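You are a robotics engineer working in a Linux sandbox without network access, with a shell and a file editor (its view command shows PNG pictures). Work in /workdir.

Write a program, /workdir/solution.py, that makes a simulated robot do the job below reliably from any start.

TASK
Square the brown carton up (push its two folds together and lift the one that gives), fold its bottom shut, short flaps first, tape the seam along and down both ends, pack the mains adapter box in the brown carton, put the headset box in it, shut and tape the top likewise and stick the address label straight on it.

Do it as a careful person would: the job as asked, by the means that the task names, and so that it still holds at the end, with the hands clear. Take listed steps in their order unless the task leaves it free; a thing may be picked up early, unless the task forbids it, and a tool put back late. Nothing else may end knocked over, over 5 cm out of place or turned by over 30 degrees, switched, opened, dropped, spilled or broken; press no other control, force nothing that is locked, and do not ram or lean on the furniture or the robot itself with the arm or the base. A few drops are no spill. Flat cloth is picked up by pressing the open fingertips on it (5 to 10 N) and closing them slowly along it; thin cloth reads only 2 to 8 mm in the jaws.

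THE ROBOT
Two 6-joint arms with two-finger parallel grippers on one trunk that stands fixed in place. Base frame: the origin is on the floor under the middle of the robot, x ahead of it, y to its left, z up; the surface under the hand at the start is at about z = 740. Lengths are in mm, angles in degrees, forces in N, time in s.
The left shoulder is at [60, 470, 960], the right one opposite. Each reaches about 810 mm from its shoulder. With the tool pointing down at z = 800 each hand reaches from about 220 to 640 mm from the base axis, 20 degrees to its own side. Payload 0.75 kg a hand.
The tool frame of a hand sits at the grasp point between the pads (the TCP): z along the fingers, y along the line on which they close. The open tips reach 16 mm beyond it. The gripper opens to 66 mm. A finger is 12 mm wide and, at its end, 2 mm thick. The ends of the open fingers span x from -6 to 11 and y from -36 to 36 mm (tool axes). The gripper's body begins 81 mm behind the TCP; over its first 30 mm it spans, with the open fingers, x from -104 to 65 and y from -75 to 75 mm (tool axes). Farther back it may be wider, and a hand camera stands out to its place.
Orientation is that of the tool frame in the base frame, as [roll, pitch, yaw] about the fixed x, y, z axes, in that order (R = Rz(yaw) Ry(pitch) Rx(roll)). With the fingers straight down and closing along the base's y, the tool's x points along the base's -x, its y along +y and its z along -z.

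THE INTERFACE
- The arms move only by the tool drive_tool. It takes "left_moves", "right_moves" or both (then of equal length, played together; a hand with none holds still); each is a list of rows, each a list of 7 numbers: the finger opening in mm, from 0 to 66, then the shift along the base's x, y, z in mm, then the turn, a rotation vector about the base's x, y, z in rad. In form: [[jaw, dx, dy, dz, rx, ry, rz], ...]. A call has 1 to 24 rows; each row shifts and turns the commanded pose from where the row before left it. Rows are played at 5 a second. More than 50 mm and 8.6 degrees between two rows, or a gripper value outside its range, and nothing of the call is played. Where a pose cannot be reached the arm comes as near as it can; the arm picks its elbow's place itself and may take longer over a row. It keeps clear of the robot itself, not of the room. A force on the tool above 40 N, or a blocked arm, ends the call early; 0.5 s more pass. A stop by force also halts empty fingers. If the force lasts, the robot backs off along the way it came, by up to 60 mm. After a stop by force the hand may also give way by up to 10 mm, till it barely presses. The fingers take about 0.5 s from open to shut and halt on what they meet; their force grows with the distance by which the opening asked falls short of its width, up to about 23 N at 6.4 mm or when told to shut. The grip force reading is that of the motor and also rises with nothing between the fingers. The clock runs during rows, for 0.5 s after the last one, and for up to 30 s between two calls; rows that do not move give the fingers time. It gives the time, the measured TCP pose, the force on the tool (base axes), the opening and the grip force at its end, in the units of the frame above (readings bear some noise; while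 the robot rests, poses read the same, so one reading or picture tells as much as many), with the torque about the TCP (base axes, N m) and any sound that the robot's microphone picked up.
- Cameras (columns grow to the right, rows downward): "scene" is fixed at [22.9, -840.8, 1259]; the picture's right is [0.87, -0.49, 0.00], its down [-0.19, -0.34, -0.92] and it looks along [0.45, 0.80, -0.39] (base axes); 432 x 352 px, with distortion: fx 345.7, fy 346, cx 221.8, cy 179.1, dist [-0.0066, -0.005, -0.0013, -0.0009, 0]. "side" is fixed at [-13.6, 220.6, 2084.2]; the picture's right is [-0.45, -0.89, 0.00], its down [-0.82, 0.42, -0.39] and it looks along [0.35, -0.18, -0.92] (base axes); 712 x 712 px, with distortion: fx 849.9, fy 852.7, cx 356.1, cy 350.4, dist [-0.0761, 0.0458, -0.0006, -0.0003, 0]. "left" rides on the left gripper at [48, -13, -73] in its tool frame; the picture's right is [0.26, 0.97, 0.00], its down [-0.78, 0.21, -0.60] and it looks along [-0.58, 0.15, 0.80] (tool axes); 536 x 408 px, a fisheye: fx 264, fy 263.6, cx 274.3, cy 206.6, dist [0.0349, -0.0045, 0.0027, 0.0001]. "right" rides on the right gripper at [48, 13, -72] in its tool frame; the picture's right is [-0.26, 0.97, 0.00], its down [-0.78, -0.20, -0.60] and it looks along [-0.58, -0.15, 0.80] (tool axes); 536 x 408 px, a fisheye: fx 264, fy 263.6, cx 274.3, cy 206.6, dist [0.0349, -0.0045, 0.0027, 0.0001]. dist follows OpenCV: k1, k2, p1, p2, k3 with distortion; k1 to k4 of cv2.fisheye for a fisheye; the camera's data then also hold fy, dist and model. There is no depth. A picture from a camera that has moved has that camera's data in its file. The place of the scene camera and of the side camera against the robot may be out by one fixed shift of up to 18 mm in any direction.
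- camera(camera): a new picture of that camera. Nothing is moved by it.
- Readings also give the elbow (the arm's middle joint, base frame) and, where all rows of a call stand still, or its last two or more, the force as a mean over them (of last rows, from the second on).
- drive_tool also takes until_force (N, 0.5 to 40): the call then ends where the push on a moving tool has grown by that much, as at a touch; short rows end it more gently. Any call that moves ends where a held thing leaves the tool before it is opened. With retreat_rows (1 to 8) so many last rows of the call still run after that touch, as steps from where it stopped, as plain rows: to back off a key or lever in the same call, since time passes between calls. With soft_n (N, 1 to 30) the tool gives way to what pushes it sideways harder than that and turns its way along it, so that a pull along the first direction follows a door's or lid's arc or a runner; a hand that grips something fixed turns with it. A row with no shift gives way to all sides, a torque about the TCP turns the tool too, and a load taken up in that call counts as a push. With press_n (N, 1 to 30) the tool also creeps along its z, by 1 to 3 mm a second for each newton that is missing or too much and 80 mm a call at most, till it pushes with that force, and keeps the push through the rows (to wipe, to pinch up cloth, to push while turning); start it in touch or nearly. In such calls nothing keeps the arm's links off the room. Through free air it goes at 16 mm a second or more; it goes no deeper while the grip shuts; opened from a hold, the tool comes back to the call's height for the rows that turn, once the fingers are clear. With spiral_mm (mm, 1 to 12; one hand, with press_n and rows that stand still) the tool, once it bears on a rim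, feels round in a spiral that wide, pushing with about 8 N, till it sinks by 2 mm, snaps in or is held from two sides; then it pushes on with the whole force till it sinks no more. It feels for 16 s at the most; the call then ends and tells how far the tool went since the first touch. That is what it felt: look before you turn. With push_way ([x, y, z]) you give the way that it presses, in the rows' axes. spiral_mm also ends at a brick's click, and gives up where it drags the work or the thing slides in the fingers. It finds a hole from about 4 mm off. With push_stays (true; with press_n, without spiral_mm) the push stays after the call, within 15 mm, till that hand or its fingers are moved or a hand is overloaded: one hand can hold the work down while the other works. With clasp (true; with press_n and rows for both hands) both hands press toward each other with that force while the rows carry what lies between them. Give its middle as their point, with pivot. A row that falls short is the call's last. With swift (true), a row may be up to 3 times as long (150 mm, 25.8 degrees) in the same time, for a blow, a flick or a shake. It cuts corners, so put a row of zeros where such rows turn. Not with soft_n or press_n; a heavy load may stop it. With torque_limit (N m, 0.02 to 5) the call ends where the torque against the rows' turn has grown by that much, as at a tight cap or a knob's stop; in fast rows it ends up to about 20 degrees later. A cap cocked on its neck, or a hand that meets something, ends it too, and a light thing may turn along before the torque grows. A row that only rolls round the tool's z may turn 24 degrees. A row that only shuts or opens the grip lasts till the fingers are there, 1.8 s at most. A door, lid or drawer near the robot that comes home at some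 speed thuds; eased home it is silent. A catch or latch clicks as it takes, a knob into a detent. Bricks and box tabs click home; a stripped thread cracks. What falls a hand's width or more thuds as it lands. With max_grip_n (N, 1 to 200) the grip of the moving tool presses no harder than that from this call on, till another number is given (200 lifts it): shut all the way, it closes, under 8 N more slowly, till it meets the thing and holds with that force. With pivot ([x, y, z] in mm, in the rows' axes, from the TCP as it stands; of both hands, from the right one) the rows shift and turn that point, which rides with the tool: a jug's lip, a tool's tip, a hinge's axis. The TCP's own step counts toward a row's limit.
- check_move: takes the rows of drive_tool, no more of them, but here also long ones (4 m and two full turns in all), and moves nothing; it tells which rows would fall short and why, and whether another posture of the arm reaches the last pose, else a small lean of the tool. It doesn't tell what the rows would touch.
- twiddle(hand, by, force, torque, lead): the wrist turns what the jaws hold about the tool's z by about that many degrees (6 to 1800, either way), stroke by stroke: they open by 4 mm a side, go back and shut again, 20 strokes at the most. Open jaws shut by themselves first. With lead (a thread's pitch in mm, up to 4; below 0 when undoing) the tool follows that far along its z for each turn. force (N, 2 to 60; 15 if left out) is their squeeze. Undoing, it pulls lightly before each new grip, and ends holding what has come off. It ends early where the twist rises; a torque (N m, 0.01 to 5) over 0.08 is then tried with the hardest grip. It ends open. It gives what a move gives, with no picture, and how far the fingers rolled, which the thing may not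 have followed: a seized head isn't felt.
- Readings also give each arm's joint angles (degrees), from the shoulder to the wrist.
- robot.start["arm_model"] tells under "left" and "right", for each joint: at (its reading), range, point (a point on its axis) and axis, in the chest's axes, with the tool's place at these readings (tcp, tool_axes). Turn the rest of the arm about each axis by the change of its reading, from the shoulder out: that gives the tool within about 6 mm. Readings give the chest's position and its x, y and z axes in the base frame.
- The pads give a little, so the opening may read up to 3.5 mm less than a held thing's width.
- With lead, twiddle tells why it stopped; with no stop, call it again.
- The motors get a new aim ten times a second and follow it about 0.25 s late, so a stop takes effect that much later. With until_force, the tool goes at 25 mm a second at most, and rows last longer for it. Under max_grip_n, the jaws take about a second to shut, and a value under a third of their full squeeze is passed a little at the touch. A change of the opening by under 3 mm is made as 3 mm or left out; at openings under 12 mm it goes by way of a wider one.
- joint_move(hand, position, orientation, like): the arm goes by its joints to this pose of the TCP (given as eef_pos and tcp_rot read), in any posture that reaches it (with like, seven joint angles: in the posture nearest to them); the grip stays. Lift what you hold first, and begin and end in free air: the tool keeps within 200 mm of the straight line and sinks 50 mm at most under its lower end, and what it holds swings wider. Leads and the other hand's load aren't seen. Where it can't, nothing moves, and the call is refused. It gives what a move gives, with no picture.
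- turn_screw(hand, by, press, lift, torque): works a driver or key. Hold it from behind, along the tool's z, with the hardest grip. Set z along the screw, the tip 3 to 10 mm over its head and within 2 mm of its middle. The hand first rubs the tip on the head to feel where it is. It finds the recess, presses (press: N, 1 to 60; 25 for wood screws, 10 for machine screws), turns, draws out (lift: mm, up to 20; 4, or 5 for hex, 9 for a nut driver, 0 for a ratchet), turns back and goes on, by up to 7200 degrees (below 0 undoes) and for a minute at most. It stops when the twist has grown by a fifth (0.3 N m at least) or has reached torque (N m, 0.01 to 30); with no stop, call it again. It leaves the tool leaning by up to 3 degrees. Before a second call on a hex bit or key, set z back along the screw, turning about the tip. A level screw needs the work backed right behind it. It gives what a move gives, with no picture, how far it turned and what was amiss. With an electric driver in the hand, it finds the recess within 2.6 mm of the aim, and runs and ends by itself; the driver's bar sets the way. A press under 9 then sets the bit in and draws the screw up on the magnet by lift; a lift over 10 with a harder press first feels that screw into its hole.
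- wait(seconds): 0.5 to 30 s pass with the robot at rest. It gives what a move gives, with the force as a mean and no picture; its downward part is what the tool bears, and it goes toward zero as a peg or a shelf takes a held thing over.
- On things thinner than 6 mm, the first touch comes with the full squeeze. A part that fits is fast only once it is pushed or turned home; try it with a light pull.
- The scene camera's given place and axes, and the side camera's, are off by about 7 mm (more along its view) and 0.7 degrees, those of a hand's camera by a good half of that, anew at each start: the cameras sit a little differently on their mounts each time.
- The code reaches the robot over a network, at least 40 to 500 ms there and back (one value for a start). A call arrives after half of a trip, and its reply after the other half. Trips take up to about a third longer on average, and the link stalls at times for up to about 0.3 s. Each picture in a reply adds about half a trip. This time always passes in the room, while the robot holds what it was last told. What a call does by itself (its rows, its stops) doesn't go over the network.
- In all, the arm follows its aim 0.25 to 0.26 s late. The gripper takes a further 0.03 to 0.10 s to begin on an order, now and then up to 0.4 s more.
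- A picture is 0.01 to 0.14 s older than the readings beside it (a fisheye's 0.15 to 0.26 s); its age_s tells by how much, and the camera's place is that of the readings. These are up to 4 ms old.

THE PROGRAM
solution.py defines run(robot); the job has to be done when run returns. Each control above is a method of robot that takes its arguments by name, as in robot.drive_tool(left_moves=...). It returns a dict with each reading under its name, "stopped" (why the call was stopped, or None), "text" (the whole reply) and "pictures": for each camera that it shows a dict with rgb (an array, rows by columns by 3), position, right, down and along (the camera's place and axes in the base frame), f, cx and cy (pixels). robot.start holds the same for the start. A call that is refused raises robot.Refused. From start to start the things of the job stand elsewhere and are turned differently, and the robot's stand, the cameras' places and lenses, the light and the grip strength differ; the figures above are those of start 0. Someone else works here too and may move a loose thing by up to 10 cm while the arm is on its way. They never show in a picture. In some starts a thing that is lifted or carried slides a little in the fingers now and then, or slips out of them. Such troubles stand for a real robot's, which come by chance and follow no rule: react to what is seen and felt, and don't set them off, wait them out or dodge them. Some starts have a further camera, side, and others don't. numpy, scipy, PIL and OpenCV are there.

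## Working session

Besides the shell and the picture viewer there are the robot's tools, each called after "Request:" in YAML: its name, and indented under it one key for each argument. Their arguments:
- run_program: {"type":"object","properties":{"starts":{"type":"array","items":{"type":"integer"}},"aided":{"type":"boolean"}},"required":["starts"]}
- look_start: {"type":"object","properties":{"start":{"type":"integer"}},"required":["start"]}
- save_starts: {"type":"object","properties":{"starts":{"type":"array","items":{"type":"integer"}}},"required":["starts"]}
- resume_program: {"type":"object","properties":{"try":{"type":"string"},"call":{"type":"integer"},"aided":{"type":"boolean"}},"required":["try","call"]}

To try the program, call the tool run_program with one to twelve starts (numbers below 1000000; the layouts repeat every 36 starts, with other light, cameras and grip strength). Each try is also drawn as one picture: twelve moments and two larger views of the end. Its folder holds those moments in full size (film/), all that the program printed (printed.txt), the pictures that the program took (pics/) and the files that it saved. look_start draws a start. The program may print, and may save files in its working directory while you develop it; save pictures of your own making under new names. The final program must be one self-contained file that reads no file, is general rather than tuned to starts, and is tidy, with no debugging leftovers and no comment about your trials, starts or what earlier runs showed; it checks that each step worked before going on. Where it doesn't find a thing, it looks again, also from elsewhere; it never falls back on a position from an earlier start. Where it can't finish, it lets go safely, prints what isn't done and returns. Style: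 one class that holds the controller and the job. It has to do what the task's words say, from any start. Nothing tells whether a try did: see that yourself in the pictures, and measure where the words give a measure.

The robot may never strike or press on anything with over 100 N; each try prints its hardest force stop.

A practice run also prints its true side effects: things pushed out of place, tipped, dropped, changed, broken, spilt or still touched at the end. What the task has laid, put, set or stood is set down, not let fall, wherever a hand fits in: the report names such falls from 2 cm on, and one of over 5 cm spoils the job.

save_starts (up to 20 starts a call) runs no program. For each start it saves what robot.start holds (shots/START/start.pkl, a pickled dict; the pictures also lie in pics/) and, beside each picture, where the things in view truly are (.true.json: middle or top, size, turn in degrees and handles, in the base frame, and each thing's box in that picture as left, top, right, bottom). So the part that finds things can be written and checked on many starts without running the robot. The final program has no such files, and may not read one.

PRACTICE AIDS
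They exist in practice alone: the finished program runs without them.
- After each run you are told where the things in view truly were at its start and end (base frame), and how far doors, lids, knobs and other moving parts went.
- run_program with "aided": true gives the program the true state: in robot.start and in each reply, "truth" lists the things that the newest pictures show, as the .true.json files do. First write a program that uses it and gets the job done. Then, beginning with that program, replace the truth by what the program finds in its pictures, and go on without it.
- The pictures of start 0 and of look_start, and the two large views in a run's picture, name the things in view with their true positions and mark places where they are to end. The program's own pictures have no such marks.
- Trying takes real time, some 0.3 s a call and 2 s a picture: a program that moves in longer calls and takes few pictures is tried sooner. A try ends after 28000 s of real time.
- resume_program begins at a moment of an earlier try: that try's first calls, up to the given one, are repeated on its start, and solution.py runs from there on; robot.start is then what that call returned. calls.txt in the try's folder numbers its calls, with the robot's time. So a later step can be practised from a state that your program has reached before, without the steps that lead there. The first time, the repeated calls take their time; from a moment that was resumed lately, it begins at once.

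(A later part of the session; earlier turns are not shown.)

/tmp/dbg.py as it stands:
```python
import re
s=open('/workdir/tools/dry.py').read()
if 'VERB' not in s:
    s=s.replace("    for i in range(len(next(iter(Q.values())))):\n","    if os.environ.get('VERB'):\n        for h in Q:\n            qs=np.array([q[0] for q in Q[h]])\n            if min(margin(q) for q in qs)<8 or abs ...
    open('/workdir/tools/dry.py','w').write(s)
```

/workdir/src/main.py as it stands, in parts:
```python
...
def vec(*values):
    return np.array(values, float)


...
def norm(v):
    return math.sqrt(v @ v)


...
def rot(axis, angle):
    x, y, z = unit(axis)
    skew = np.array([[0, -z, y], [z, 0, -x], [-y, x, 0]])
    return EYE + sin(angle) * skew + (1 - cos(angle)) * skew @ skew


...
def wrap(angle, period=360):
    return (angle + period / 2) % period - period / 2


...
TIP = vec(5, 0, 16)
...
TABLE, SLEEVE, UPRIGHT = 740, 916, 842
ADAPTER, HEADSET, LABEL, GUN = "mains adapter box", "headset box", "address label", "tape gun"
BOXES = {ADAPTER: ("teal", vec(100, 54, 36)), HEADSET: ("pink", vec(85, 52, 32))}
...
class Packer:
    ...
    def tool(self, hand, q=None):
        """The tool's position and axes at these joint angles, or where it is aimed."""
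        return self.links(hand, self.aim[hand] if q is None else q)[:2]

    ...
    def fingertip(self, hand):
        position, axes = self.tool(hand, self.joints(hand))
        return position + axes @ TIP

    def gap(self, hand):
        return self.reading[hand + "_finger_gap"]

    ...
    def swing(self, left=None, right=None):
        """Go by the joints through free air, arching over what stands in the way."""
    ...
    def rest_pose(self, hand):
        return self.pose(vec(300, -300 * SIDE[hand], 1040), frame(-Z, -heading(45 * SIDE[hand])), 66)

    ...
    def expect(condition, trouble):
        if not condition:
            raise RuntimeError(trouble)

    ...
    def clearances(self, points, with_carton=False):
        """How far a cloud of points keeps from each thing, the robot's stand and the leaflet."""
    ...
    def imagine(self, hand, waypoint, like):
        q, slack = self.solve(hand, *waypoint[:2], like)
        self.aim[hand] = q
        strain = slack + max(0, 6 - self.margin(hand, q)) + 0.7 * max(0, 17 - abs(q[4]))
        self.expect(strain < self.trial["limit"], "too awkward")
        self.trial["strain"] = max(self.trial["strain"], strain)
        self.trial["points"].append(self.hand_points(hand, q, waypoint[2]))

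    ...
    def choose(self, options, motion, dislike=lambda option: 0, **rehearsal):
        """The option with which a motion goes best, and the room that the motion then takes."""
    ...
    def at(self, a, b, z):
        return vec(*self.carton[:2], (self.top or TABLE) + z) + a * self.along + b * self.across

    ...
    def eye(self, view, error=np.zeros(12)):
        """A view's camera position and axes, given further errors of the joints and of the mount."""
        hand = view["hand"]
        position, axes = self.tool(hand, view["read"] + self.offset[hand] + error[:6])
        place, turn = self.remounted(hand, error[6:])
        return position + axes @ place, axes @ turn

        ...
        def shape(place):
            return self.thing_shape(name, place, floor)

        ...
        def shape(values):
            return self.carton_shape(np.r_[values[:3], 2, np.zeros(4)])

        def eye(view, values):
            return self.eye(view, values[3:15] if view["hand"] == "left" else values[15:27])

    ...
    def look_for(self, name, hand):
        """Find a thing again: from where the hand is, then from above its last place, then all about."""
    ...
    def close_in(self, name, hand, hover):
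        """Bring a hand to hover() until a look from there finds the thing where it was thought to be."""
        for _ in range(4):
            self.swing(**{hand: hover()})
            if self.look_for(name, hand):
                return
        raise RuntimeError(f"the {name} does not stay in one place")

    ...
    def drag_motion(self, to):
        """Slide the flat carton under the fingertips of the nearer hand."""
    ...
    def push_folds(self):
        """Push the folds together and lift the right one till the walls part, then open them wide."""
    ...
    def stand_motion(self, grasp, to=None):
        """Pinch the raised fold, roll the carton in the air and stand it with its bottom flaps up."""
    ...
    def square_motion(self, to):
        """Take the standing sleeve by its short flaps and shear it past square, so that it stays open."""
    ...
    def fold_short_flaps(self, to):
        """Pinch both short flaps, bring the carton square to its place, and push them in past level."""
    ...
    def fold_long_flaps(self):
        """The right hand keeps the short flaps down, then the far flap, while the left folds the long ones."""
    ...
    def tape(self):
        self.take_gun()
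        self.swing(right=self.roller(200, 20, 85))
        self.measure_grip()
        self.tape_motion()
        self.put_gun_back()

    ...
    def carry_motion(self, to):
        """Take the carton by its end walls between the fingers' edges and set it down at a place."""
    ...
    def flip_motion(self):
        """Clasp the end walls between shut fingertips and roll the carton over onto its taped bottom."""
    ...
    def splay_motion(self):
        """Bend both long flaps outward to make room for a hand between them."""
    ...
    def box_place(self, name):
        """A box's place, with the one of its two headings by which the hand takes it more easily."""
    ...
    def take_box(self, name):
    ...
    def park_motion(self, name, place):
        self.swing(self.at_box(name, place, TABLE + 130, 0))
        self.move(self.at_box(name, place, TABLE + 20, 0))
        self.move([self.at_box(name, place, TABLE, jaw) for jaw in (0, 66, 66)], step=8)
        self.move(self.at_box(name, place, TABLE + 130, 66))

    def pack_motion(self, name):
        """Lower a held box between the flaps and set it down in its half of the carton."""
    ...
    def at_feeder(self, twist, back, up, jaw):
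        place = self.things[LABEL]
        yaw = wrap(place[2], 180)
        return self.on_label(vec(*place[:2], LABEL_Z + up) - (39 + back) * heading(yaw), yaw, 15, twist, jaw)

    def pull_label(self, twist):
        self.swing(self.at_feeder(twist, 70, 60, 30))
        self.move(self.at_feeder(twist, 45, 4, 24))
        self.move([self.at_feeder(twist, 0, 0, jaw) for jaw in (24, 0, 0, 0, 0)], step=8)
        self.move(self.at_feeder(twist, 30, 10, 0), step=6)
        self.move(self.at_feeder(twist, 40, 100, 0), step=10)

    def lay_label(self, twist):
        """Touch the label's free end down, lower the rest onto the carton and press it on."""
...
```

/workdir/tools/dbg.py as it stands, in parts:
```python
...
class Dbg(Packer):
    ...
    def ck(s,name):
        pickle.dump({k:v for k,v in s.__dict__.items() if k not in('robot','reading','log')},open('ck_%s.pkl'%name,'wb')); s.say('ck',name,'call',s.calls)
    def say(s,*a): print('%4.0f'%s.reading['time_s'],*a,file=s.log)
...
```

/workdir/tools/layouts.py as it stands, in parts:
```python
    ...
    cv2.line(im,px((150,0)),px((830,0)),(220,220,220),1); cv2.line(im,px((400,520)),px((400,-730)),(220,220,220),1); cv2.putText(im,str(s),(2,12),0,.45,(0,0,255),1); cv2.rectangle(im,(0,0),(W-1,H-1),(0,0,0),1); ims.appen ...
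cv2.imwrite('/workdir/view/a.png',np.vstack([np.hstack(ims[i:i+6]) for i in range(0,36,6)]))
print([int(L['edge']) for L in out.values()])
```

```bash
cd /workdir; python3 - <<'E'
p='src/main.py'; t=open(p).read()
t=t.replace("0.7 * max(0, 17 - abs(q[4]))","0.7 * max(0, 11 - abs(q[4]))")
t+='''
    def park(self, name, room):
        """Put a box on a bare part of the table that the job does not need."""
        low = room[room[:, 2] < TABLE + 60, :2]
        spots = [spot for spot in self.free[(self.free % 30 == 0).all(1) & (self.free[:, 1] > -100)]
                 if np.hypot(*(low - spot).T).min() > 75
                 and all(gap > 75 for other, gap in self.clearances(vec(*spot, TABLE)[None]).items() if other != name)]
        held = self.box_place(name)
        place = self.choose([np.r_[spot, yaw] for spot in spots for yaw in (-90, -45, 0, 45)],
                            lambda place: self.park_motion(name, place),
                            lambda place: norm((place - vec(380, 300, held[2])) / (60, 60, 60)), ignore=[name])[0]
        self.take_box(name)
        del self.things[name]
        self.park_motion(name, place)
        self.things[name] = place

    def clear_the_way(self):
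        for name, hand in ((ADAPTER, "left"), (HEADSET, "left"), (LABEL, "left"), (GUN, "right")):
            if name not in self.things:
                self.look_for(name, hand)
        room = self.make_plan()
        for name in BOXES:
            if self.clearances(room)[name] < 12:
                self.park(name, room)

    def open_carton(self):
        shift = self.plan["opening"][:2]
        if shift.any():
            self.drag_motion(self.carton[:2] + shift)
        self.look_at_carton(self.carton, vec(30, 30, 10, 0.5, *[0.1] * 4))
        self.push_folds()
        self.look_at_carton(np.r_[self.at(-8, 0, 0)[:2], self.carton[2], 27], vec(20, 20, 6, 10, *[1] * 4))
        self.expect(self.carton[3] > 14, "the walls have not parted")

    def stand_carton(self):
        self.swing(self.rest_pose("left"))
        self.stand_motion(self.plan["opening"][2:], self.plan["standing"])
        self.look_at_carton(self.carton, vec(25, 25, 10, 8, *[1] * 4))

    def square_carton(self):
        self.square_motion(self.plan["bottom"])
        self.look_at_carton(self.carton, vec(25, 25, 10, 10, *[2] * 4))
        self.expect(self.carton[3] > 60, "the carton does not stay open")

    def shut_short_flaps(self, place):
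        self.fold_short_flaps(place)
        self.look_at_carton(self.carton, vec(20, 20, 8, 5, 4, 12, 4, 12))

    def shut_long_flaps(self):
        self.fold_long_flaps()
        self.look_at_carton(self.carton, vec(15, 15, 6, 2, 2, 0.1, 2, 0.1), ["right"])

    def tape_seam(self):
        self.tape()
        self.look_at_carton(self.carton, vec(15, 15, 6, 2, 2, 0.1, 2, 0.1))

    def turn_over(self):
        self.carry_motion(self.plan["packing"])
        self.look_at_carton(self.carton, vec(15, 15, 6, 2, 2, 0.1, 2, 0.1))
        self.flip_motion()
        self.look_at_carton(self.carton, vec(25, 25, 8, 2, *[2] * 4))

    def open_mouth(self):
        self.splay_motion()
        self.look_at_carton(self.carton, vec(15, 15, 6, 2, 10, 2, 10, 2))

    def pack(self, name):
        self.swing(right=self.rest_pose("right"))
        self.take_box(name)
        del self.things[name]
        self.pack_motion(name)
        self.look_at_carton(self.carton, vec(10, 10, 4, 1, 5, 2, 5, 2))

    def stick_label(self):
        self.swing(right=self.rest_pose("right"))
        self.close_in(LABEL, "left", lambda: self.at_feeder(0, 70, 60, 66))
        self.pull_label(0)
        self.lay_label(0)
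        self.look_at_carton(self.carton, vec(10, 10, 4, 1, 1, 0.1, 1, 0.1))

    def steps(self):
        return [("look over the table", self.survey),
                ("make room", self.clear_the_way),
                ("open the carton", self.open_carton),
                ("stand it up", self.stand_carton),
                ("square it", self.square_carton),
                ("fold the short bottom flaps", lambda: self.shut_short_flaps(self.plan["bottom"])),
                ("fold the long bottom flaps", self.shut_long_flaps),
                ("tape the bottom", self.tape_seam),
                ("turn the carton over", self.turn_over),
                ("spread its top flaps", self.open_mouth),
                (f"pack the {ADAPTER}", lambda: self.pack(ADAPTER)),
                (f"pack the {HEADSET}", lambda: self.pack(HEADSET)),
                ("fold the short top flaps", lambda: self.shut_short_flaps(self.plan["top"][:3])),
                ("fold the long top flaps", self.shut_long_flaps),
                ("tape the top", self.tape_seam),
                ("stick the label on", self.stick_label)]
'''
open(p,'w').write(t)
p='tools/dbg.py'; t=open(p).read()
t+='''    # ---- truth logging
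    G=(np.eye(2),np.zeros(2),0.)
    def mine(s,p): R,t,dy=s.G; return np.r_[R@vec(*p[:2])+t,p[2]+dy]
    def true_carton(s):
        T=s.T; c=(vec(*T['carton']['centre'])+vec(*T['back wall']['centre']))/2
        return s.mine(np.r_[c[:2],T['carton']['yaw']]),c[2]
    def flaps(s): return ' '.join('%s%.0f'%(''.join(w[0] for w in k.split()[:2]),v['now']) for k,v in sorted(s.T.items(),key=lambda kv:kv[0].split()[1:]+[kv[0]]) if 'now' in v and ('flap' in k or k=='left wall') and abs(v['now'])>2.5)
    def shot(s,tag,cams=('scene',)):
        if s.trial is not None: return
        for c in cams:
            if c in s.robot.start['pictures'] or c=='scene': cv2.imwrite('s%03d_%s_%s.jpg'%(s.calls,tag,c),s.robot.camera(camera=c)['pictures'][c]['rgb'][...,::-1])
        try: c,z=s.true_carton(); s.say(' .',tag,c,'z%.0f'%z,'tilt',s.T['carton']['tilt'],s.flaps(),s.heard[-60:]); s.heard=''
        except KeyError: s.say(' .',tag)
    def calibrate(s,views):
        super().calibrate(views)
        if 'back wall' in s.T:
            c=s.true_carton()[0]; dy=wrap(s.carton[2]-c[2],180); R=rot(Z,dy)[:2,:2]; s.G=(R,s.carton[:2]-R@c[:2],dy); s.say('calib',s.offset,'gauge',s.G[1],'%.1f'%dy)
    def look_at_carton(s,*a,**k):
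        try: return super().look_at_carton(*a,**k)
        finally:
            try: c,z=s.true_carton(); e=s.carton[:3]-c; e[2]=wrap(e[2],180); s.say('look',s.carton.round(),'err',e,'z%.0f'%z,s.flaps(),'fit',s.lastfit)
            except KeyError: s.say('look',s.carton.round(),'fit',s.lastfit)
    def fit(s,*a,**k): r=super().fit(*a,**k); s.lastfit=(r[1],round(r[2],2)); return r
    def find(s,name,*a,**k):
        p=super().find(name,*a,**k); t=s.T.get('blue tape gun' if name==GUN else name)
        e=None if p is None or t is None else p-s.mine(vec(*t['centre'][:2],t['yaw']+90*(name==LABEL)))
        if e is not None: e[2]=wrap(e[2],180)
        s.say('find',name,p,'err',e,s.lastfit); return p
    def make_plan(s): t=time.process_time(); r=super().make_plan(); s.say('plan',s.plan,'edge',s.edge,'cpu %.0f'%(time.process_time()-t)); return r
    def measure_grip(s):
        try: super().measure_grip()
        finally:
            p,R=s.grip; s.say('grip',p,'beta %.1f'%math.degrees(math.asin(R[0,2])),'y',R[:,1].round(2).tolist(),s.lastfit)
    def go(s,first=0,last=99):
        for i,(name,step) in list(enumerate(s.steps()))[first:last+1]:
            try: step()
            except Exception as e:
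                s.say('FAIL',i,name,repr(e),[(f.name,f.lineno) for f in traceback.extract_tb(e.__traceback__) if f.filename.endswith('main.py')]); print('FAIL',i,name,repr(e)[:200]); s.shot('fail',('scene','side')); return
            s.ck(str(i))
        print('done cpu %.0f'%time.process_time())
def hook(name):
    def f(s,*a,**k):
        r=getattr(Packer,name)(s,*a,**k); s.shot(name); return r
    setattr(Dbg,name,f)
for name in'drag_motion push_folds stand_motion hold_flaps_shut take_gun tape_motion take_box pull_label'.split(): hook(name)
'''
open(p,'w').write(t)
E
cat > solution.py <<'E'
import sys; sys.path.insert(0,'/workdir/tools')
from dbg import *
def run(robot):
    Dbg(robot,900).go(0,5)
E
```

```text
(no output)
```

Request:
run_program:
  starts: [17,24]
  aided: true

```text
start 17: the program ran to its end; ended at 105 s after 59 calls; force stops 1, the hardest at 41 N; side effects: none; picture: runs/075_start17/film.png
truly, at the start (base frame, mm): brown carton middle [366.0, 0.0, 742.0], turned -90.0 degrees; mains adapter box middle [370.0, 208.0, 758.0], turned -178.0 degrees; brown carton inside top [321.0, 0.0, 818.0], turned -90.0 degrees; headset box middle [370.0, 327.0, 756.0], turned 116.0 degrees; address label middle [481.0, 255.0, 815.0], turned -90.0 degrees; brown carton front bottom flap middle [277.0, 0.0, 742.0], turned to 0.0 degrees (shut 90.0, open 0.0); brown carton left bottom flap middle [281.0, 35.0, 748.0], turned to 0.0 degrees (shut 90.0, open 0.0); brown carton left wall middle [366.0, 35.0, 748.0], turned to 2.0 degrees (shut 90.0, open 0.0); brown carton back bottom flap middle [277.0, -150.0, 751.0], turned to 0.0 degrees (shut 90.0, open 0.0); brown carton back wall middle [366.0, -150.0, 751.0], turned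 to 178.0 degrees (shut 90.0, open 0.0); brown carton left top flap middle [451.0, 35.0, 748.0], turned to 0.0 degrees (shut 90.0, open 0.0); brown carton front top flap middle [455.0, 0.0, 742.0], turned to 0.0 degrees (shut 90.0, open 0.0); brown carton back top flap middle [455.0, -150.0, 751.0], turned to 0.0 degrees (shut 90.0, open 0.0); label feeder middle [507.0, 255.0, 777.0], turned -90.0 degrees; blue tape gun middle [400.0, -411.0, 769.0], turned 10.0 degrees
truly, at the end (base frame, mm): brown carton middle [345.0, 21.0, 742.0], turned -89.0 degrees; mains adapter box middle [471.0, 399.0, 758.0], turned -178.0 degrees; brown carton inside top [300.0, 20.0, 818.0], turned -89.0 degrees; headset box middle [370.0, 327.0, 756.0], turned 116.0 degrees; address label middle [481.0, 255.0, 815.0], turned -90.0 degrees; brown carton left wall middle [345.0, 56.0, 748.0], turned to 2.0 degrees (shut 90.0, open 0.0); brown carton left top flap middle [430.0, 57.0, 748.0], turned to 0.1 degrees (shut 90.0, open 0.0); brown carton left bottom flap middle [260.0, 55.0, 748.0], turned to 0.1 degrees (shut 90.0, open 0.0); brown carton front top flap middle [434.0, 22.0, 742.0], turned to -0.0 degrees (shut 90.0, open 0.0); brown carton front bottom flap middle [256.0, 19.0, 742.0], turned to 0.0 degrees (shut 90.0, open 0.0); brown carton right wall middle [347.0, -165.0, 744.0], turned to 2.0 degrees (shut 90.0, open 0.0); brown carton back wall middle [347.0, -129.0, 751.0], turned to 178.0 degrees (shut 90.0, open 0.0); brown carton right top flap middle [432.0, -164.0, 744.0], turned to -0.1 degrees (shut 90.0, open 0.0); brown carton right bottom flap middle [262.0, -165.0, 744.0], turned to -0.1 degrees (shut 90.0, open 0.0); brown carton back top flap middle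 [436.0, -128.0, 751.0], turned to 0.4 degrees (shut 90.0, open 0.0); brown carton back bottom flap middle [258.0, -130.0, 751.0], turned to 0.4 degrees (shut 90.0, open 0.0)
truly, parts that move: brown carton front bottom flap turns from 90 (shut) to 0 (open) degrees: 0 at the start, 0 to 0.2 on the way, 0 at the end; brown carton left bottom flap turns from 90 (shut) to 0 (open) degrees: 0 at the start, 0 to 0.1 on the way, 0.1 at the end; brown carton left wall turns from 90 (shut) to 0 (open) degrees: 2 at the start, 2 to 2 on the way, 2 at the end; brown carton back bottom flap turns from 90 (shut) to 0 (open) degrees: 0 at the start, 0 to 0.4 on the way, 0.4 at the end; brown carton back wall turns from 90 (shut) to 0 (open) degrees: 178 at the start, 178 to 178 on the way, 178 at the end; brown carton left top flap turns from 90 (shut) to 0 (open) degrees: 0 at the start, 0 to 0.1 on the way, 0.1 at the end; brown carton front top flap turns from 90 (shut) to 0 (open) degrees: 0 at the start, 0 to 0.1 on the way, -0 at the end; brown carton back top flap turns from 90 (shut) to 0 (open) degrees: 0 at the start, 0 to 0.4 on the way, 0.4 at the end
FAIL 2 open the carton RuntimeError('a move was cut short (stopped in row 19 (right hand): the force on the tool passed its limit at 41 N (the readings are from after the stop); the commanded pose is now the measured one)')

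start 24: the program ran to its end; ended at 95 s after 59 calls; force stops 1, the hardest at 42 N; side effects: mo carton is still touched; picture: runs/075_start24/film.png
truly, at the start (base frame, mm): brown carton middle [366.0, -50.0, 742.0], turned -90.0 degrees; mains adapter box middle [244.0, 263.0, 758.0], turned -97.0 degrees; brown carton inside top [321.0, -50.0, 818.0], turned -90.0 degrees; headset box middle [380.0, 165.0, 756.0], turned -121.0 degrees; address label middle [481.0, 205.0, 815.0], turned -90.0 degrees; label feeder middle [507.0, 205.0, 777.0], turned -90.0 degrees; brown carton left wall middle [366.0, -15.0, 748.0], turned to 2.0 degrees (shut 90.0, open 0.0); brown carton left bottom flap middle [281.0, -15.0, 748.0], turned to 0.0 degrees (shut 90.0, open 0.0); brown carton front bottom flap middle [277.0, -50.0, 742.0], turned to 0.0 degrees (shut 90.0, open 0.0); brown carton left top flap middle [451.0, -15.0, 748.0], turned to 0.0 degrees (shut 90.0, open 0.0); brown carton front top flap middle [455.0, -50.0, 742.0], turned to 0.0 degrees (shut 90.0, open 0.0); brown carton back wall middle [366.0, -200.0, 751.0], turned to 178.0 degrees (shut 90.0, open 0.0); brown carton back bottom flap middle [277.0, -200.0, 751.0], turned to 0.0 degrees (shut 90.0, open 0.0); brown carton back top flap middle [455.0, -200.0, 751.0], turned to 0.0 degrees (shut 90.0, open 0.0)
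truly, at the end (base frame, mm): brown carton middle [348.0, -30.0, 742.0], turned -89.0 degrees; mains adapter box middle [244.0, 263.0, 758.0], turned -97.0 degrees; brown carton inside top [303.0, -31.0, 818.0], turned -89.0 degrees; headset box middle [631.0, 329.0, 756.0], turned -89.0 degrees; address label middle [481.0, 205.0, 815.0], turned -90.0 degrees; brown carton left wall middle [347.0, 5.0, 748.0], turned to 2.0 degrees (shut 90.0, open 0.0); brown carton left top flap middle [432.0, 6.0, 748.0], turned to 0.1 degrees (shut 90.0, open 0.0); brown carton left bottom flap middle [262.0, 3.0, 748.0], turned to 0.1 degrees (shut 90.0, open 0.0); brown carton front top flap middle [437.0, -29.0, 742.0], turned to 0.3 degrees (shut 90.0, open 0.0); brown carton front bottom flap middle [259.0, -32.0, 742.0], turned to 0.3 degrees (shut 90.0, open 0.0); brown carton right wall middle [351.0, -216.0, 744.0], turned to 2.0 degrees (shut 90.0, open 0.0); brown carton back wall middle [350.0, -180.0, 751.0], turned to 178.0 degrees (shut 90.0, open 0.0); brown carton right bottom flap middle [266.0, -217.0, 744.0], turned to -0.0 degrees (shut 90.0, open 0.0); brown carton right top flap middle [436.0, -214.0, 744.0], turned to -0.0 degrees (shut 90.0, open 0.0); brown carton back bottom flap middle [261.0, -182.0, 751.0], turned to 0.4 degrees (shut 90.0, open 0.0); brown carton back top flap middle [439.0, -179.0, 751.0], turned to 0.5 degrees (shut 90.0, open 0.0)
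truly, parts that move: brown carton left wall turns from 90 (shut) to 0 (open) degrees: 2 at the start, 2 to 2 on the way, 2 at the end; brown carton left bottom flap turns from 90 (shut) to 0 (open) degrees: 0 at the start, 0 to 0.1 on the way, 0.1 at the end; brown carton front bottom flap turns from 90 (shut) to 0 (open) degrees: 0 at the start, 0 to 0.3 on the way, 0.3 at the end; brown carton left top flap turns from 90 (shut) to 0 (open) degrees: 0 at the start, 0 to 0.1 on the way, 0.1 at the end; brown carton front top flap turns from 90 (shut) to 0 (open) degrees: 0 at the start, 0 to 0.3 on the way, 0.3 at the end; brown carton back wall turns from 90 (shut) to 0 (open) degrees: 178 at the start, 178 to 178 on the way, 178 at the end; brown carton back bottom flap turns from 90 (shut) to 0 (open) degrees: 0 at the start, 0 to 0.4 on the way, 0.4 at the end; brown carton back top flap turns from 90 (shut) to 0 (open) degrees: 0 at the start, 0 to 0.5 on the way, 0.5 at the end
FAIL 2 open the carton RuntimeError('a move was cut short (stopped in row 19 (right hand): the force on the tool passed its limit at 42 N (the readings are from after the stop); the commanded pose is now the measured one)')
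```

```bash
cd /workdir; cat runs/075_start17/log.txt runs/075_start24/log.txt; tail -12 runs/075_start17/calls.txt | cut -c1-200; ls runs/075_start17 | grep jpg
cat > tools/sh.py <<'E'
"""sh.py RUN pattern cols width : sheet of dev snapshots"""
import sys,glob,cv2,numpy as np,os
fs=sorted(f for p in sys.argv[2].split(',') for f in glob.glob('/workdir/runs/%s/%s'%(sys.argv[1],p))); c,W=int(sys.argv[3]),int(sys.argv[4]); ims=[]
crop=[float(x)/100 for x in sys.argv[5].split(',')] if len(sys.argv)>5 else (0,0,1,1)
for f in fs:
    im=cv2.imread(f); h,w=im.shape[:2]; im=im[int(crop[1]*h):int(crop[3]*h),int(crop[0]*w):int(crop[2]*w)]; im=cv2.resize(im,(W,W*im.shape[0]//im.shape[1]),interpolation=cv2.INTER_AREA if im.shape[1]>W else cv2.INTER_CUBIC)
    cv2.putText(im,f.split('/')[3].split('start')[1]+' '+os.path.basename(f)[:-4],(3,14),0,.5,(0,0,255),1); ims.append(im)
H=max(i.shape[0] for i in ims); ims=[np.vstack([i,np.zeros((H-i.shape[0],W,3),np.uint8)]) for i in ims]; ims+=[ims[0]*0]*(-len(ims)%c)
cv2.imwrite('/workdir/view/a.png',np.vstack([np.hstack(ims[i:i+c]) for i in range(0,len(ims),c)]))
E
python3 tools/sh.py '075*' 's*fail*' 4 400
```

```text
  33 calib {'left': array([ 1.3,  0. , -0.1, -0.6, -2.1,  1.9]), 'right': array([ 0.4,  0.2,  0.3, -4.2,  2. , -0.1])} gauge [-1.2  0.1] -1.0
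  33 find mains adapter box [372.5 203.6   1.3] err [0.1 1.9 0.2] (192, 0.94)
  33 find headset box [374.5 323.  -65.9] err [ 0.1  2.3 -0.9] (97, 0.87)
  33 find address label [483.1 246.2  -0.9] err [-1.  -0.7  0.1] (34, 0.12)
  33 find tape gun [ 392.7 -419.5    9.2] err [ 0.9 -1.8  0.2] (285, 0.95)
  33 ck 0 call 25
  33 plan {'bottom': array([355., -95., -48.]), 'packing': array([340., -10., -90.]), 'top': array([370., -95., -48.,   0.]), 'opening': array([-40.,   0.,  30.,   5.]), 'standing': array([340.,   0.])} edge 190.0 cpu 9
  49 find mains adapter box [375.1 202.1   1.3] err [2.8 0.3 0.3] (60, 1.0)
  56  . take_box [363.5 -81.1 -91. ] z746 tilt 0  
  65 ck 1 call 36
  74  . drag_motion [332.1 -76.1 -91. ] z746 tilt 0  
  80 look [330. -75. -91.   2.   0.   0.   0.   0.] err [-1.6  0.6  0.3] z746  fit (271, 0.99)
 104 FAIL 2 open the carton RuntimeError('a move was cut short (stopped in row 19 (right hand): the force on the tool passed its limit at 41 N (the readings are from after the stop); the commanded pose is now the measured one)') [('open_carton', 1279), ('push_folds', 818), ('both', 287), ('move', 283), ('play', 250)]
 104  . fail [343.9 -59.8 -90. ] z746 tilt 0  
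  28 calib {'left': array([ 0.5,  0.1, -0.1, -2.2,  0.2,  1.6]), 'right': array([ 2. ,  0.1,  0.1, -4.2, -1.8, -5.4])} gauge [ 1.1 -2.1] 0.5
  28 find mains adapter box [240.4 262.3  86.9] err [-2.4 -0.7  3.4] (29, 0.88)
  28 find headset box [380.3 166.9  59.3] err [ 0.6  0.7 -0.2] (184, 0.94)
  28 find address label [479.3 206.1   0.5] err [-1.  -0.9  0.1] (40, 0.14)
  28 find tape gun [ 405.7 -460.6   10.8] err [ 0.7 -1.   0.3] (256, 0.96)
  28 ck 0 call 25
  28 plan {'bottom': array([355., -95., -48.]), 'packing': array([340., -10., -90.]), 'top': array([370., -95., -48.,   0.]), 'opening': array([-40.,   0.,  30.,  20.]), 'standing': array([370., -90.])} edge 190.0 cpu 8
  44 find headset box [382. 167.  59.] err [ 2.3  0.8 -0.5] (54, 0.92)
  50  . take_box [ 368.1 -124.   -89.5] z746 tilt 0  
  58 ck 1 call 36
  67  . drag_motion [ 339.6 -121.2  -89.5] z746 tilt 0  
  72 look [ 338. -121.  -90.    2.    0.    0.    0.    0.] err [-1.5  0.3 -0.4] z746  fit (273, 0.98)
  94 FAIL 2 open the carton RuntimeError('a move was cut short (stopped in row 19 (right hand): the force on the tool passed its limit at 42 N (the readings are from after the stop); the commanded pose is now the measured one)') [('open_carton', 1279), ('push_folds', 818), ('both', 287), ('move', 283), ('play', 250)]
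  94  . fail [ 351.  -104.1  -88.5] z746 tilt 0  
48 87.0 s drive_tool
49 89.7 s drive_tool
50 91.8 s drive_tool
51 93.0 s drive_tool
52 94.4 s drive_tool
53 95.7 s drive_tool
54 97.0 s drive_tool
55 98.2 s drive_tool
56 99.5 s drive_tool
57 104.1 s drive_tool
58 104.5 s camera
59 105.0 s camera
s031_take_box_scene.jpg
s040_drag_motion_scene.jpg
s057_fail_scene.jpg
s058_fail_side.jpg
```

View /workdir/view/a.png

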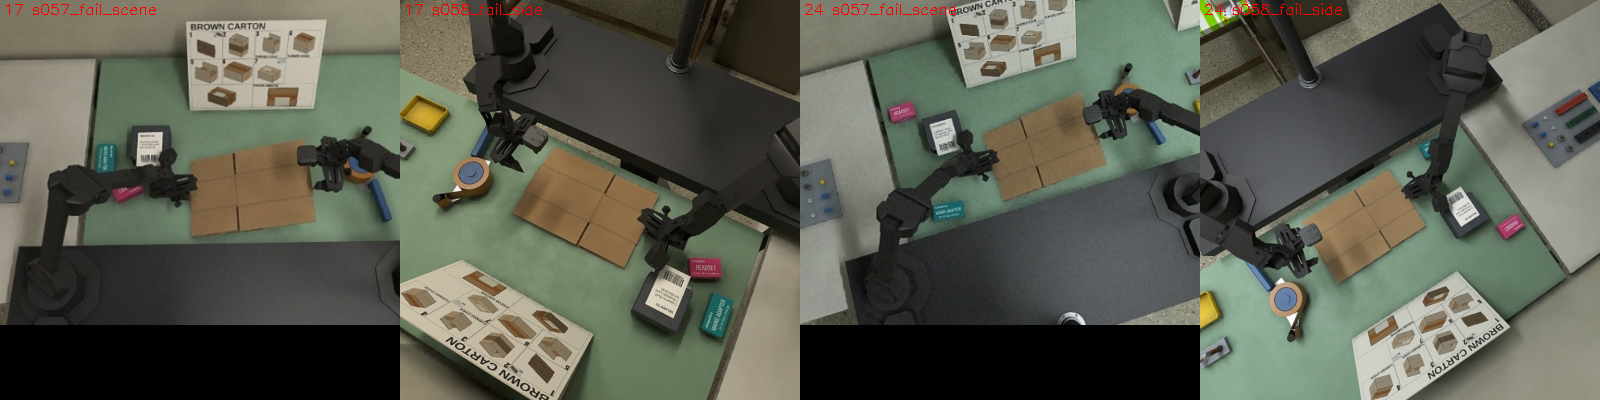

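```bash
cd /workdir; cat runs/024_start17/solution.py | tail -5; head -c 1500 runs/024_start17/printed.txt; echo; cat runs/024_start17/calls.txt | head -20 | tr '\n' ';'; ls runs | head -30 | tr '\n' ' '; for r in 008 009 010 011 012 013; do echo; echo == $r; head -c 1100 runs/${r}_*/printed.txt | head -14 | cut -c1-170; done 2>/dev/null | head -60
```

```text
import sys; sys.path.insert(0,'/workdir/tools')
from sq import *
def run(robot):
    d=Dev(robot,OFF17)
    q=stage1(d); standup(d,q)
c[363  -7 745] yaw-91 tilt0 walls  83  97   ? botFBLR   0   0   0   ? top   0   0   0   ?
c[361  -2 742] yaw-90 tilt0 walls  28 151   ? botFBLR   0   0   0   ? top   0   0   0   0
in t=30 |r [ 343 -230  817] e[-3 -2  8] F[-4 -3  4] g66
[ 19.9  25.4 146.1 129.2  57.  -93.2]
pinch t=33 |r [ 344 -226  865] e[-2  1  2] F[ 3  2 -8] g7
c[360   8 780] yaw-90 tilt19 walls   2 178   ? botFBLR   0   0   0   ? top   0   0   0   0
c[396  19 920] yaw-91 tilt91 walls   2 178   2 botFBLR   0   0   0   0 top   0   0   0   0 [  9.2  14.4 122.3  81.5  67.7  47.2]
down t=41 |r [ 400 -229  887] e[ 0  2 10] F[0 1 2] g7
c[400  21 869] yaw-91 tilt91 walls   2 178   2 botFBLR   0   0   0   0 top   0   0   0   0
c[375  17 866] yaw-93 tilt90 walls  16 163  16 botFBLR   0   0   0   0 top   0   0   0   0

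1 3.2 s drive_tool;2 4.8 s drive_tool;3 6.1 s drive_tool;4 8.1 s drive_tool;5 10.4 s drive_tool;6 11.7 s drive_tool;7 12.7 s drive_tool;8 16.2 s drive_tool;9 18.1 s drive_tool;10 23.1 s drive_tool;11 25.0 s drive_tool;12 25.4 s camera;13 30.2 s drive_tool;14 32.7 s drive_tool;15 37.8 s drive_tool;16 38.2 s camera;17 38.7 s camera;18 41.3 s drive_tool;19 43.0 s drive_tool;20 45.3 s drive_tool;003_start0 004_start24 005_start0 005_start17 005_start24 006_start17 007_start17 008_start17 009_start17 010_start17 011_start17 012_start17 013_start17 014_start17 015_start17 016_start17 017_start17 018_start17 019_start17 020_start17 021_start17 022_start17 023_start0 023_start17 024_start17 025_start17 026_start17 027_start17 027_start24 028_start17 
== 008
down t=6 |l [365 137 762] e[-1  5  3] F[-2  2  4] g66 |r [ 364 -282  763] e[-2 -1  9] F[-1  0  2] g66
squeeze t=9 |l [366 124 760] e[ 0 12  0] F[-7 12  7] g66 |r [ 365 -267  762] e[ -1 -13   6] F[-4 -9  6] g66
c[366   7 742] yaw-90 tilt0 walls   2 178   ? botFBLR   0   0   0   ? top   0   0   0   ?
5 t=10 |l [366 124 760] e[ 0 12  0] F[-7 12  7] g66 |r [ 369 -268  767] e[  3 -14  -1] F[ 6 -8 -5] g66
c[366   7 744] yaw-90 tilt1 walls   2 178   ? botF
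12 t=12 |l [367 125 759] e[ 1 13  0] F[-7 12  8] g66 |r [ 369 -268  785] e[  3 -17  -2] F[  6 -10  -4] g66
c[367   8 749] yaw-90 tilt4 walls   2 178   ? botF
20 t=13 |l [368 127 759] e[ 2 15  0] F[-6 14  9] g66 |r [ 372 -266  805] e[  6 -20  -1] F[  4 -13  -2] g66
c[369  10 756] yaw-90 tilt7 walls   2 178   ? botF
35 t=16 |l [372 131 760] e[ 6 20  0] F[-4 15 10] g66 |r [ 375 -256  838] e[  9 -28  -3] F[  2 -21   0] g66
c[373  16 766] yaw-90 tilt13 walls   2 178   ? bot
50 t=18 |l [373 131 760] e[ 7 19  0] F[-3 13  7] g66 |r [ 369 -213  870] e[  3 -12   0] F[-1 -6  0] g66
c[371  10 742] yaw-91 tilt0 walls  52 127   ? botF
65 t=20 |l [369 1

== 009
(60, 0) t=13 |l [371 129 760] e[ 5 18  0] F[-3 11  7] g66 |r [ 373 -193  886] e[  7 -10   4] F[ 1 -6  0] g66
c[370   9 742] yaw-90 tilt0 walls  63 117   ? botF
(90, 65) t=16 |l [369 119 818] e[ 3  7 -7] F[ 4  3 -4] g66 |r [ 374 -155  901] e[  8 -13   6] F[-4 -8  3] g66
c[367   3 742] yaw-89 tilt0 walls  80  99   ? botF
(30, 0) t=21 |l [363 113 766] e[-3  1  6] F[-6  6  9] g66 |r [ 366 -233  838] e[ 0  1 10] F[0 0 2] g66
c[361  35 742] yaw-89 tilt0 walls   2 178   ? botF
(120, 90) t=28 |l [362 113 843] e[-4  1 -6] F[ 4 -2 -5] g66 |r [364 -78 903] e[-2 -4  3] F[-6 -4  2] g66
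c[362  33 742] yaw-89 tilt0 walls   2 177   ? botF
(70, 0) t=32 |l [362 113 767] e[-4  2  7] F[-7  5  9] g66 |r [ 366 -158  893] e[0 1 1] F[ 6  4 -4] g66
c[363  31 742] yaw-89 tilt0 walls   2 178   ? botF
c[364  49 742] yaw-89 tilt0 walls   2 177   ? botFBLR   0   0   0   0 top   0   0   0   0
c[364  49 742] yaw-89 tilt0 walls   2 177   ? botFBLR   0   0   0   0 top   0   0   0   0

== 010
down t=7 |l [365 137 761] e[-1  5  2] F[-2  2  4] g66 |r [ 365 -265  767] e[-1  2 11] F[1 1 2] g32
sq t=9 |l [365 123 760] e[-1 12  0] F[-6 10  5] g66 |r [ 364 -249  764] e[ -2 -11   7] F[-5 -8  4] g33
30 t=12 |l [367 122 760] e[ 1 10  1] F[-3  6  4] g66 |r [ 365 -227  820] e[-1 -4  1] F[ 4  0 -6] g32
c[369   6 764] yaw-91 tilt12 walls   2 178   ? bot
50 t=14 |l [367 121 761] e[1 9 1] F[-4  6  4] g66 |r [ 362 -194  856] e[-4 -5 -2] F[ 1 -1 -4] g32
c[368   9 779] yaw-91 tilt20 walls   2 178   ? bot
68 t=16 |l [366 120 761] e[0 8 1] F[-3  5  4] g66 |r [ 365 -157  879] e[-1 -8 -3] F[ 0 -5 -4] g32
c[369  13 791] yaw-90 tilt27 walls   2 178   ? bot
68 t=18 |l [366 121 760] e[0 9 1] F[-4  6  4] g66 |r [ 371 -157  879] e[ 5 -7 10] F[-1 -6  6] g32
c[370  14 791] yaw-89 tilt27 walls   2 178   ? bot
c[369  19 790] yaw-90 tilt26 walls   2 178   ? bot
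90 t=24 |l [362 202 876] e[-4  0 -4] F[ 4 -4 -2] g66 |r [ 365 -106  888] e[-1 -5  4] F[-5 -4  1] g32
c[372  62 793] yaw-91 tilt28 walls   2 178   ? bot
120 t=27 |l [362 202 876] e[-4  0 -4] F[ 4 -4 -3] g66 |r [380 -48 873] e[ 14 -19   5] F[ -9 -18 

== 011
sq t=9 |l [365 125 760] e[-1 13  0] F[-8 13  7] g66 |r [ 364 -243  765] e[ -2 -15   6] F[-10 -14  12] g41
30 t=12 |l [368 126 759] e[ 2 14  0] F[-5 13  8] g66 |r [ 369 -227  827] e[  3 -22  -6] F[  0 -12  -3] g41
c[371  10 764] yaw-90 tilt12 walls   2 178   ? bot
45 t=15 |l [371 129 759] e[ 5 18  0] F[-6 15 10] g66 |r [ 379 -215  858] e[ 13 -34  -6] F[ -1 -20   0] g42
c[376  16 773] yaw-89 tilt16 walls   2 178   ? bot
65 t=17 |l [365 120 760] e[-1  8  1] F[-3  7  4] g66 |r [ 373 -150  890] e[ 7 -6 10] F[ 1 -6  6] g41
c[370  15 794] yaw-89 tilt29 walls   2 178   ? bot
70 t=19 |l [371 126 759] e[ 5 14  0] F[-4 12  8] g66 |r [ 383 -149  881] e[ 17 -18  11] F[  0 -16  11] g41
c[376  19 791] yaw-89 tilt27 walls   2 178   ? bot
c[371  47 787] yaw-91 tilt24 walls   2 178   ? bot
90 t=24 |l [363 201 876] e[-3 -1 -3] F[ 5 -4 -2] g66 |r [ 364 -102  884] e[-2 -4  3] F[-6 -6  0] g41
c[371  75 789] yaw-92 tilt26 walls   2 178   ? bot
```

```bash
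cd /workdir; python3 - <<'E'
p='tools/dbg.py'; t=open(p).read()
t=t.replace("    def go(s,",'''    trace=(); pics=('scene',)
    def play(s,paths,**k):
        try: super().play(paths,**k)
        finally:
            st=[f for f in traceback.extract_stack() if f.filename.endswith('main.py')]; w=[f for f in st if f.name in s.trace]
            if w:
                loc=lambda v:np.array([v@s.along,v@s.across,v[2]]).round().astype(int)
                def one(h):
                    p,R=s.tool(h); return '%s tip%s lag%s F%s g%.1f'%(h[0],loc(s.fingertip(h)-s.at(0,0,0)),loc(p+R@TIP-s.fingertip(h)),loc(vec(*s.reading[h+'_ft_force'])),s.gap(h))
                s.say('  L%d'%w[-1].lineno,' | '.join(map(one,paths)))
                if s.pics: s.shot('L%d'%w[-1].lineno,s.pics)
    def go(s,''')
t=t.replace("if k not in('robot','reading','log')","if k not in('robot','reading','log','trace','pics')")
open(p,'w').write(t)
E
cat > solution.py <<'E'
import sys; sys.path.insert(0,'/workdir/tools')
from dbg import *
def run(robot):
    s=Dbg(robot,900,('075_start17','1')); s.trace=('push_folds',); s.go(2,2)
E
```

```text
(no output)
```

Request:
resume_program:
  try: "075_start17"
  call: 36
  aided: true

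```text
start 17: the program ran to its end; ended at 111 s after 34 calls; force stops 1, the hardest at 40 N; side effects: none; picture: runs/076_start17/film.png
truly, at the start (base frame, mm): brown carton middle [366.0, 0.0, 742.0], turned -90.0 degrees; mains adapter box middle [370.0, 208.0, 758.0], turned -178.0 degrees; brown carton inside top [321.0, 0.0, 818.0], turned -90.0 degrees; headset box middle [370.0, 327.0, 756.0], turned 116.0 degrees; address label middle [481.0, 255.0, 815.0], turned -90.0 degrees; brown carton front bottom flap middle [277.0, 0.0, 742.0], turned to 0.0 degrees (shut 90.0, open 0.0); brown carton left bottom flap middle [281.0, 35.0, 748.0], turned to 0.0 degrees (shut 90.0, open 0.0); brown carton left wall middle [366.0, 35.0, 748.0], turned to 2.0 degrees (shut 90.0, open 0.0); brown carton back bottom flap middle [277.0, -150.0, 751.0], turned to 0.0 degrees (shut 90.0, open 0.0); brown carton back wall middle [366.0, -150.0, 751.0], turned to 178.0 degrees (shut 90.0, open 0.0); brown carton left top flap middle [451.0, 35.0, 748.0], turned to 0.0 degrees (shut 90.0, open 0.0); brown carton front top flap middle [455.0, 0.0, 742.0], turned to 0.0 degrees (shut 90.0, open 0.0); brown carton back top flap middle [455.0, -150.0, 751.0], turned to 0.0 degrees (shut 90.0, open 0.0); label feeder middle [507.0, 255.0, 777.0], turned -90.0 degrees; blue tape gun middle [400.0, -411.0, 769.0], turned 10.0 degrees
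truly, at the end (base frame, mm): brown carton middle [344.0, 20.0, 742.0], turned -89.0 degrees; mains adapter box middle [471.0, 399.0, 758.0], turned -178.0 degrees; brown carton inside top [300.0, 19.0, 819.0], turned -89.0 degrees; headset box middle [370.0, 327.0, 756.0], turned 116.0 degrees; address label middle [481.0, 255.0, 815.0], turned -90.0 degrees; brown carton left wall middle [344.0, 55.0, 748.0], turned to 2.0 degrees (shut 90.0, open 0.0); brown carton left top flap middle [429.0, 57.0, 748.0], turned to 0.1 degrees (shut 90.0, open 0.0); brown carton left bottom flap middle [259.0, 53.0, 748.0], turned to 0.1 degrees (shut 90.0, open 0.0); brown carton front top flap middle [433.0, 22.0, 742.0], turned to -0.0 degrees (shut 90.0, open 0.0); brown carton front bottom flap middle [256.0, 18.0, 742.0], turned to -0.0 degrees (shut 90.0, open 0.0); brown carton right wall middle [349.0, -165.0, 744.0], turned to 2.0 degrees (shut 90.0, open 0.0); brown carton back wall middle [348.0, -130.0, 751.0], turned to 178.0 degrees (shut 90.0, open 0.0); brown carton right top flap middle [434.0, -163.0, 744.0], turned to 0.0 degrees (shut 90.0, open 0.0); brown carton right bottom flap middle [264.0, -167.0, 744.0], turned to 0.0 degrees (shut 90.0, open 0.0); brown carton back top flap middle [437.0, -128.0, 751.0], turned to 0.4 degrees (shut 90.0, open 0.0); brown carton back bottom flap middle [259.0, -132.0, 751.0], turned to 0.4 degrees (shut 90.0, open 0.0)
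truly, parts that move: brown carton front bottom flap turns from 90 (shut) to 0 (open) degrees: 0 at the start, 0 to 0.2 on the way, -0 at the end; brown carton left bottom flap turns from 90 (shut) to 0 (open) degrees: 0 at the start, 0 to 0.1 on the way, 0.1 at the end; brown carton left wall turns from 90 (shut) to 0 (open) degrees: 2 at the start, 2 to 2 on the way, 2 at the end; brown carton back bottom flap turns from 90 (shut) to 0 (open) degrees: 0 at the start, 0 to 0.4 on the way, 0.4 at the end; brown carton back wall turns from 90 (shut) to 0 (open) degrees: 178 at the start, 178 to 178 on the way, 178 at the end; brown carton left top flap turns from 90 (shut) to 0 (open) degrees: 0 at the start, 0 to 0.1 on the way, 0.1 at the end; brown carton front top flap turns from 90 (shut) to 0 (open) degrees: 0 at the start, -0.2 to 0 on the way, -0 at the end; brown carton back top flap turns from 90 (shut) to 0 (open) degrees: 0 at the start, 0 to 0.4 on the way, 0.4 at the end
FAIL 2 open the carton RuntimeError('a move was cut short (stopped in row 19 (right hand): the force on the tool passed its limit at 40 N (the readings are from after the stop); the commanded pose is now the measured one)')
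```

```bash
cd /workdir; cat runs/076_start17/log.txt | cut -c1-170; python3 tools/sh.py '076*' 's*L81*' 4 400 25,20,95,70
```

```text
  74  . drag_motion [331.6 -76.6 -90. ] z746 tilt 0  
  80 look [330. -76. -90.   2.   0.   0.  -0.   0.] err [-1.6  0.7 -0.3] z746  fit (264, 0.99)
  84   L807 l tip[-204    0  110] lag[1 0 0] F[1 1 3] g0.0 | r tip[207   1 112] lag[ 0 -1  0] F[ 2 -5  2] g65.9
  84  . L807 [331.6 -76.6 -90. ] z746 tilt 0  
  86   L808 l tip[-205    0   14] lag[2 0 0] F[1 1 3] g0.0 | r tip[207   1  16] lag[ 0 -1  0] F[-1  1  3] g65.9
  86  . L808 [331.6 -76.6 -90. ] z746 tilt 0  
  88   L809 l tip[-204   -1    1] lag[ 1  1 -7] F[-16 -15  26] g0.0 | r tip[209   1   0] lag[-2 -1 -4] F[ 7 -8 22] g65.9
  88  . L809 [331.6 -76.6 -90. ] z746 tilt 0  
  91   L812 l tip[-186    1    5] lag[-3 -1 -3] F[-8  0 -2] g0.0 | r tip[191   3   3] lag[ 2 -3 -2] F[ 9 -2  0] g65.9
  91  . L812 [332.6 -76.6 -90. ] z748 tilt 0  
  94   L814 l tip[-184    2    6] lag[-5 -2 -4] F[-8  0 -5] g0.0 | r tip[190   3  47] lag[ 0 -3  0] F[ 8  0 -4] g65.9
  94  . L814 [333.6 -75.6 -90. ] z770 tilt 7  
  96   L814 l tip[-185    2    6] lag[-4 -2 -4] F[-12  -2  -1] g0.0 | r tip[189   3  49] lag[ 1 -3 -2] F[12  0 -3] g65.9
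  96  . L814 [333.6 -75.1 -90. ] z771 tilt 7  
  98   L814 l tip[-185    3    6] lag[-4 -3 -4] F[-15   1  -2] g0.0 | r tip[189   4  49] lag[ 1 -4 -2] F[15  0 -2] g65.9
  98  . L814 [334.6 -75.1 -90. ] z772 tilt 7  
 100   L814 l tip[-185    3    7] lag[-4 -3 -5] F[-18  -2  -1] g0.0 | r tip[189   5  50] lag[ 1 -5 -3] F[19 -1 -3] g65.9
 100  . L814 [334.6 -75.6 -90. ] z772 tilt 7  
 101   L814 l tip[-185    4    7] lag[-4 -4 -5] F[-21  -2  -2] g0.0 | r tip[188   6  51] lag[ 2 -6 -4] F[21  0  0] g65.9
 101  . L814 [335.6 -75.2 -90. ] z773 tilt 7  
 103   L814 l tip[-186    5    7] lag[-3 -5 -5] F[-23   0  -2] g0.0 | r tip[188   7  51] lag[ 2 -7 -4] F[24  1  0] g65.9
 103  . L814 [336.6 -75.2 -90. ] z773 tilt 7  
 105   L814 l tip[-185    5    8] lag[-4 -5 -6] F[-27  -3  -7] g0.0 | r tip[188   8  52] lag[ 2 -8 -5] F[26  0  1] g65.9
 105  . L814 [337.6 -75.2 -90. ] z774 tilt 8  
 110   L818 l tip[-203   10    2] lag[0 0 0] F[-2 -3  0] g0.0 | r tip[156  24 129] lag[0 0 0] F[-3  5 -1] g65.9
 110  . L818 [343.9 -60.8 -90. ] z748 tilt 0  
 110 FAIL 2 open the carton RuntimeError('a move was cut short (stopped in row 19 (right hand): the force on the tool passed its limit at 40 N (the readings are from afte
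 110  . fail [343.9 -60.8 -90. ] z746 tilt 0  
```

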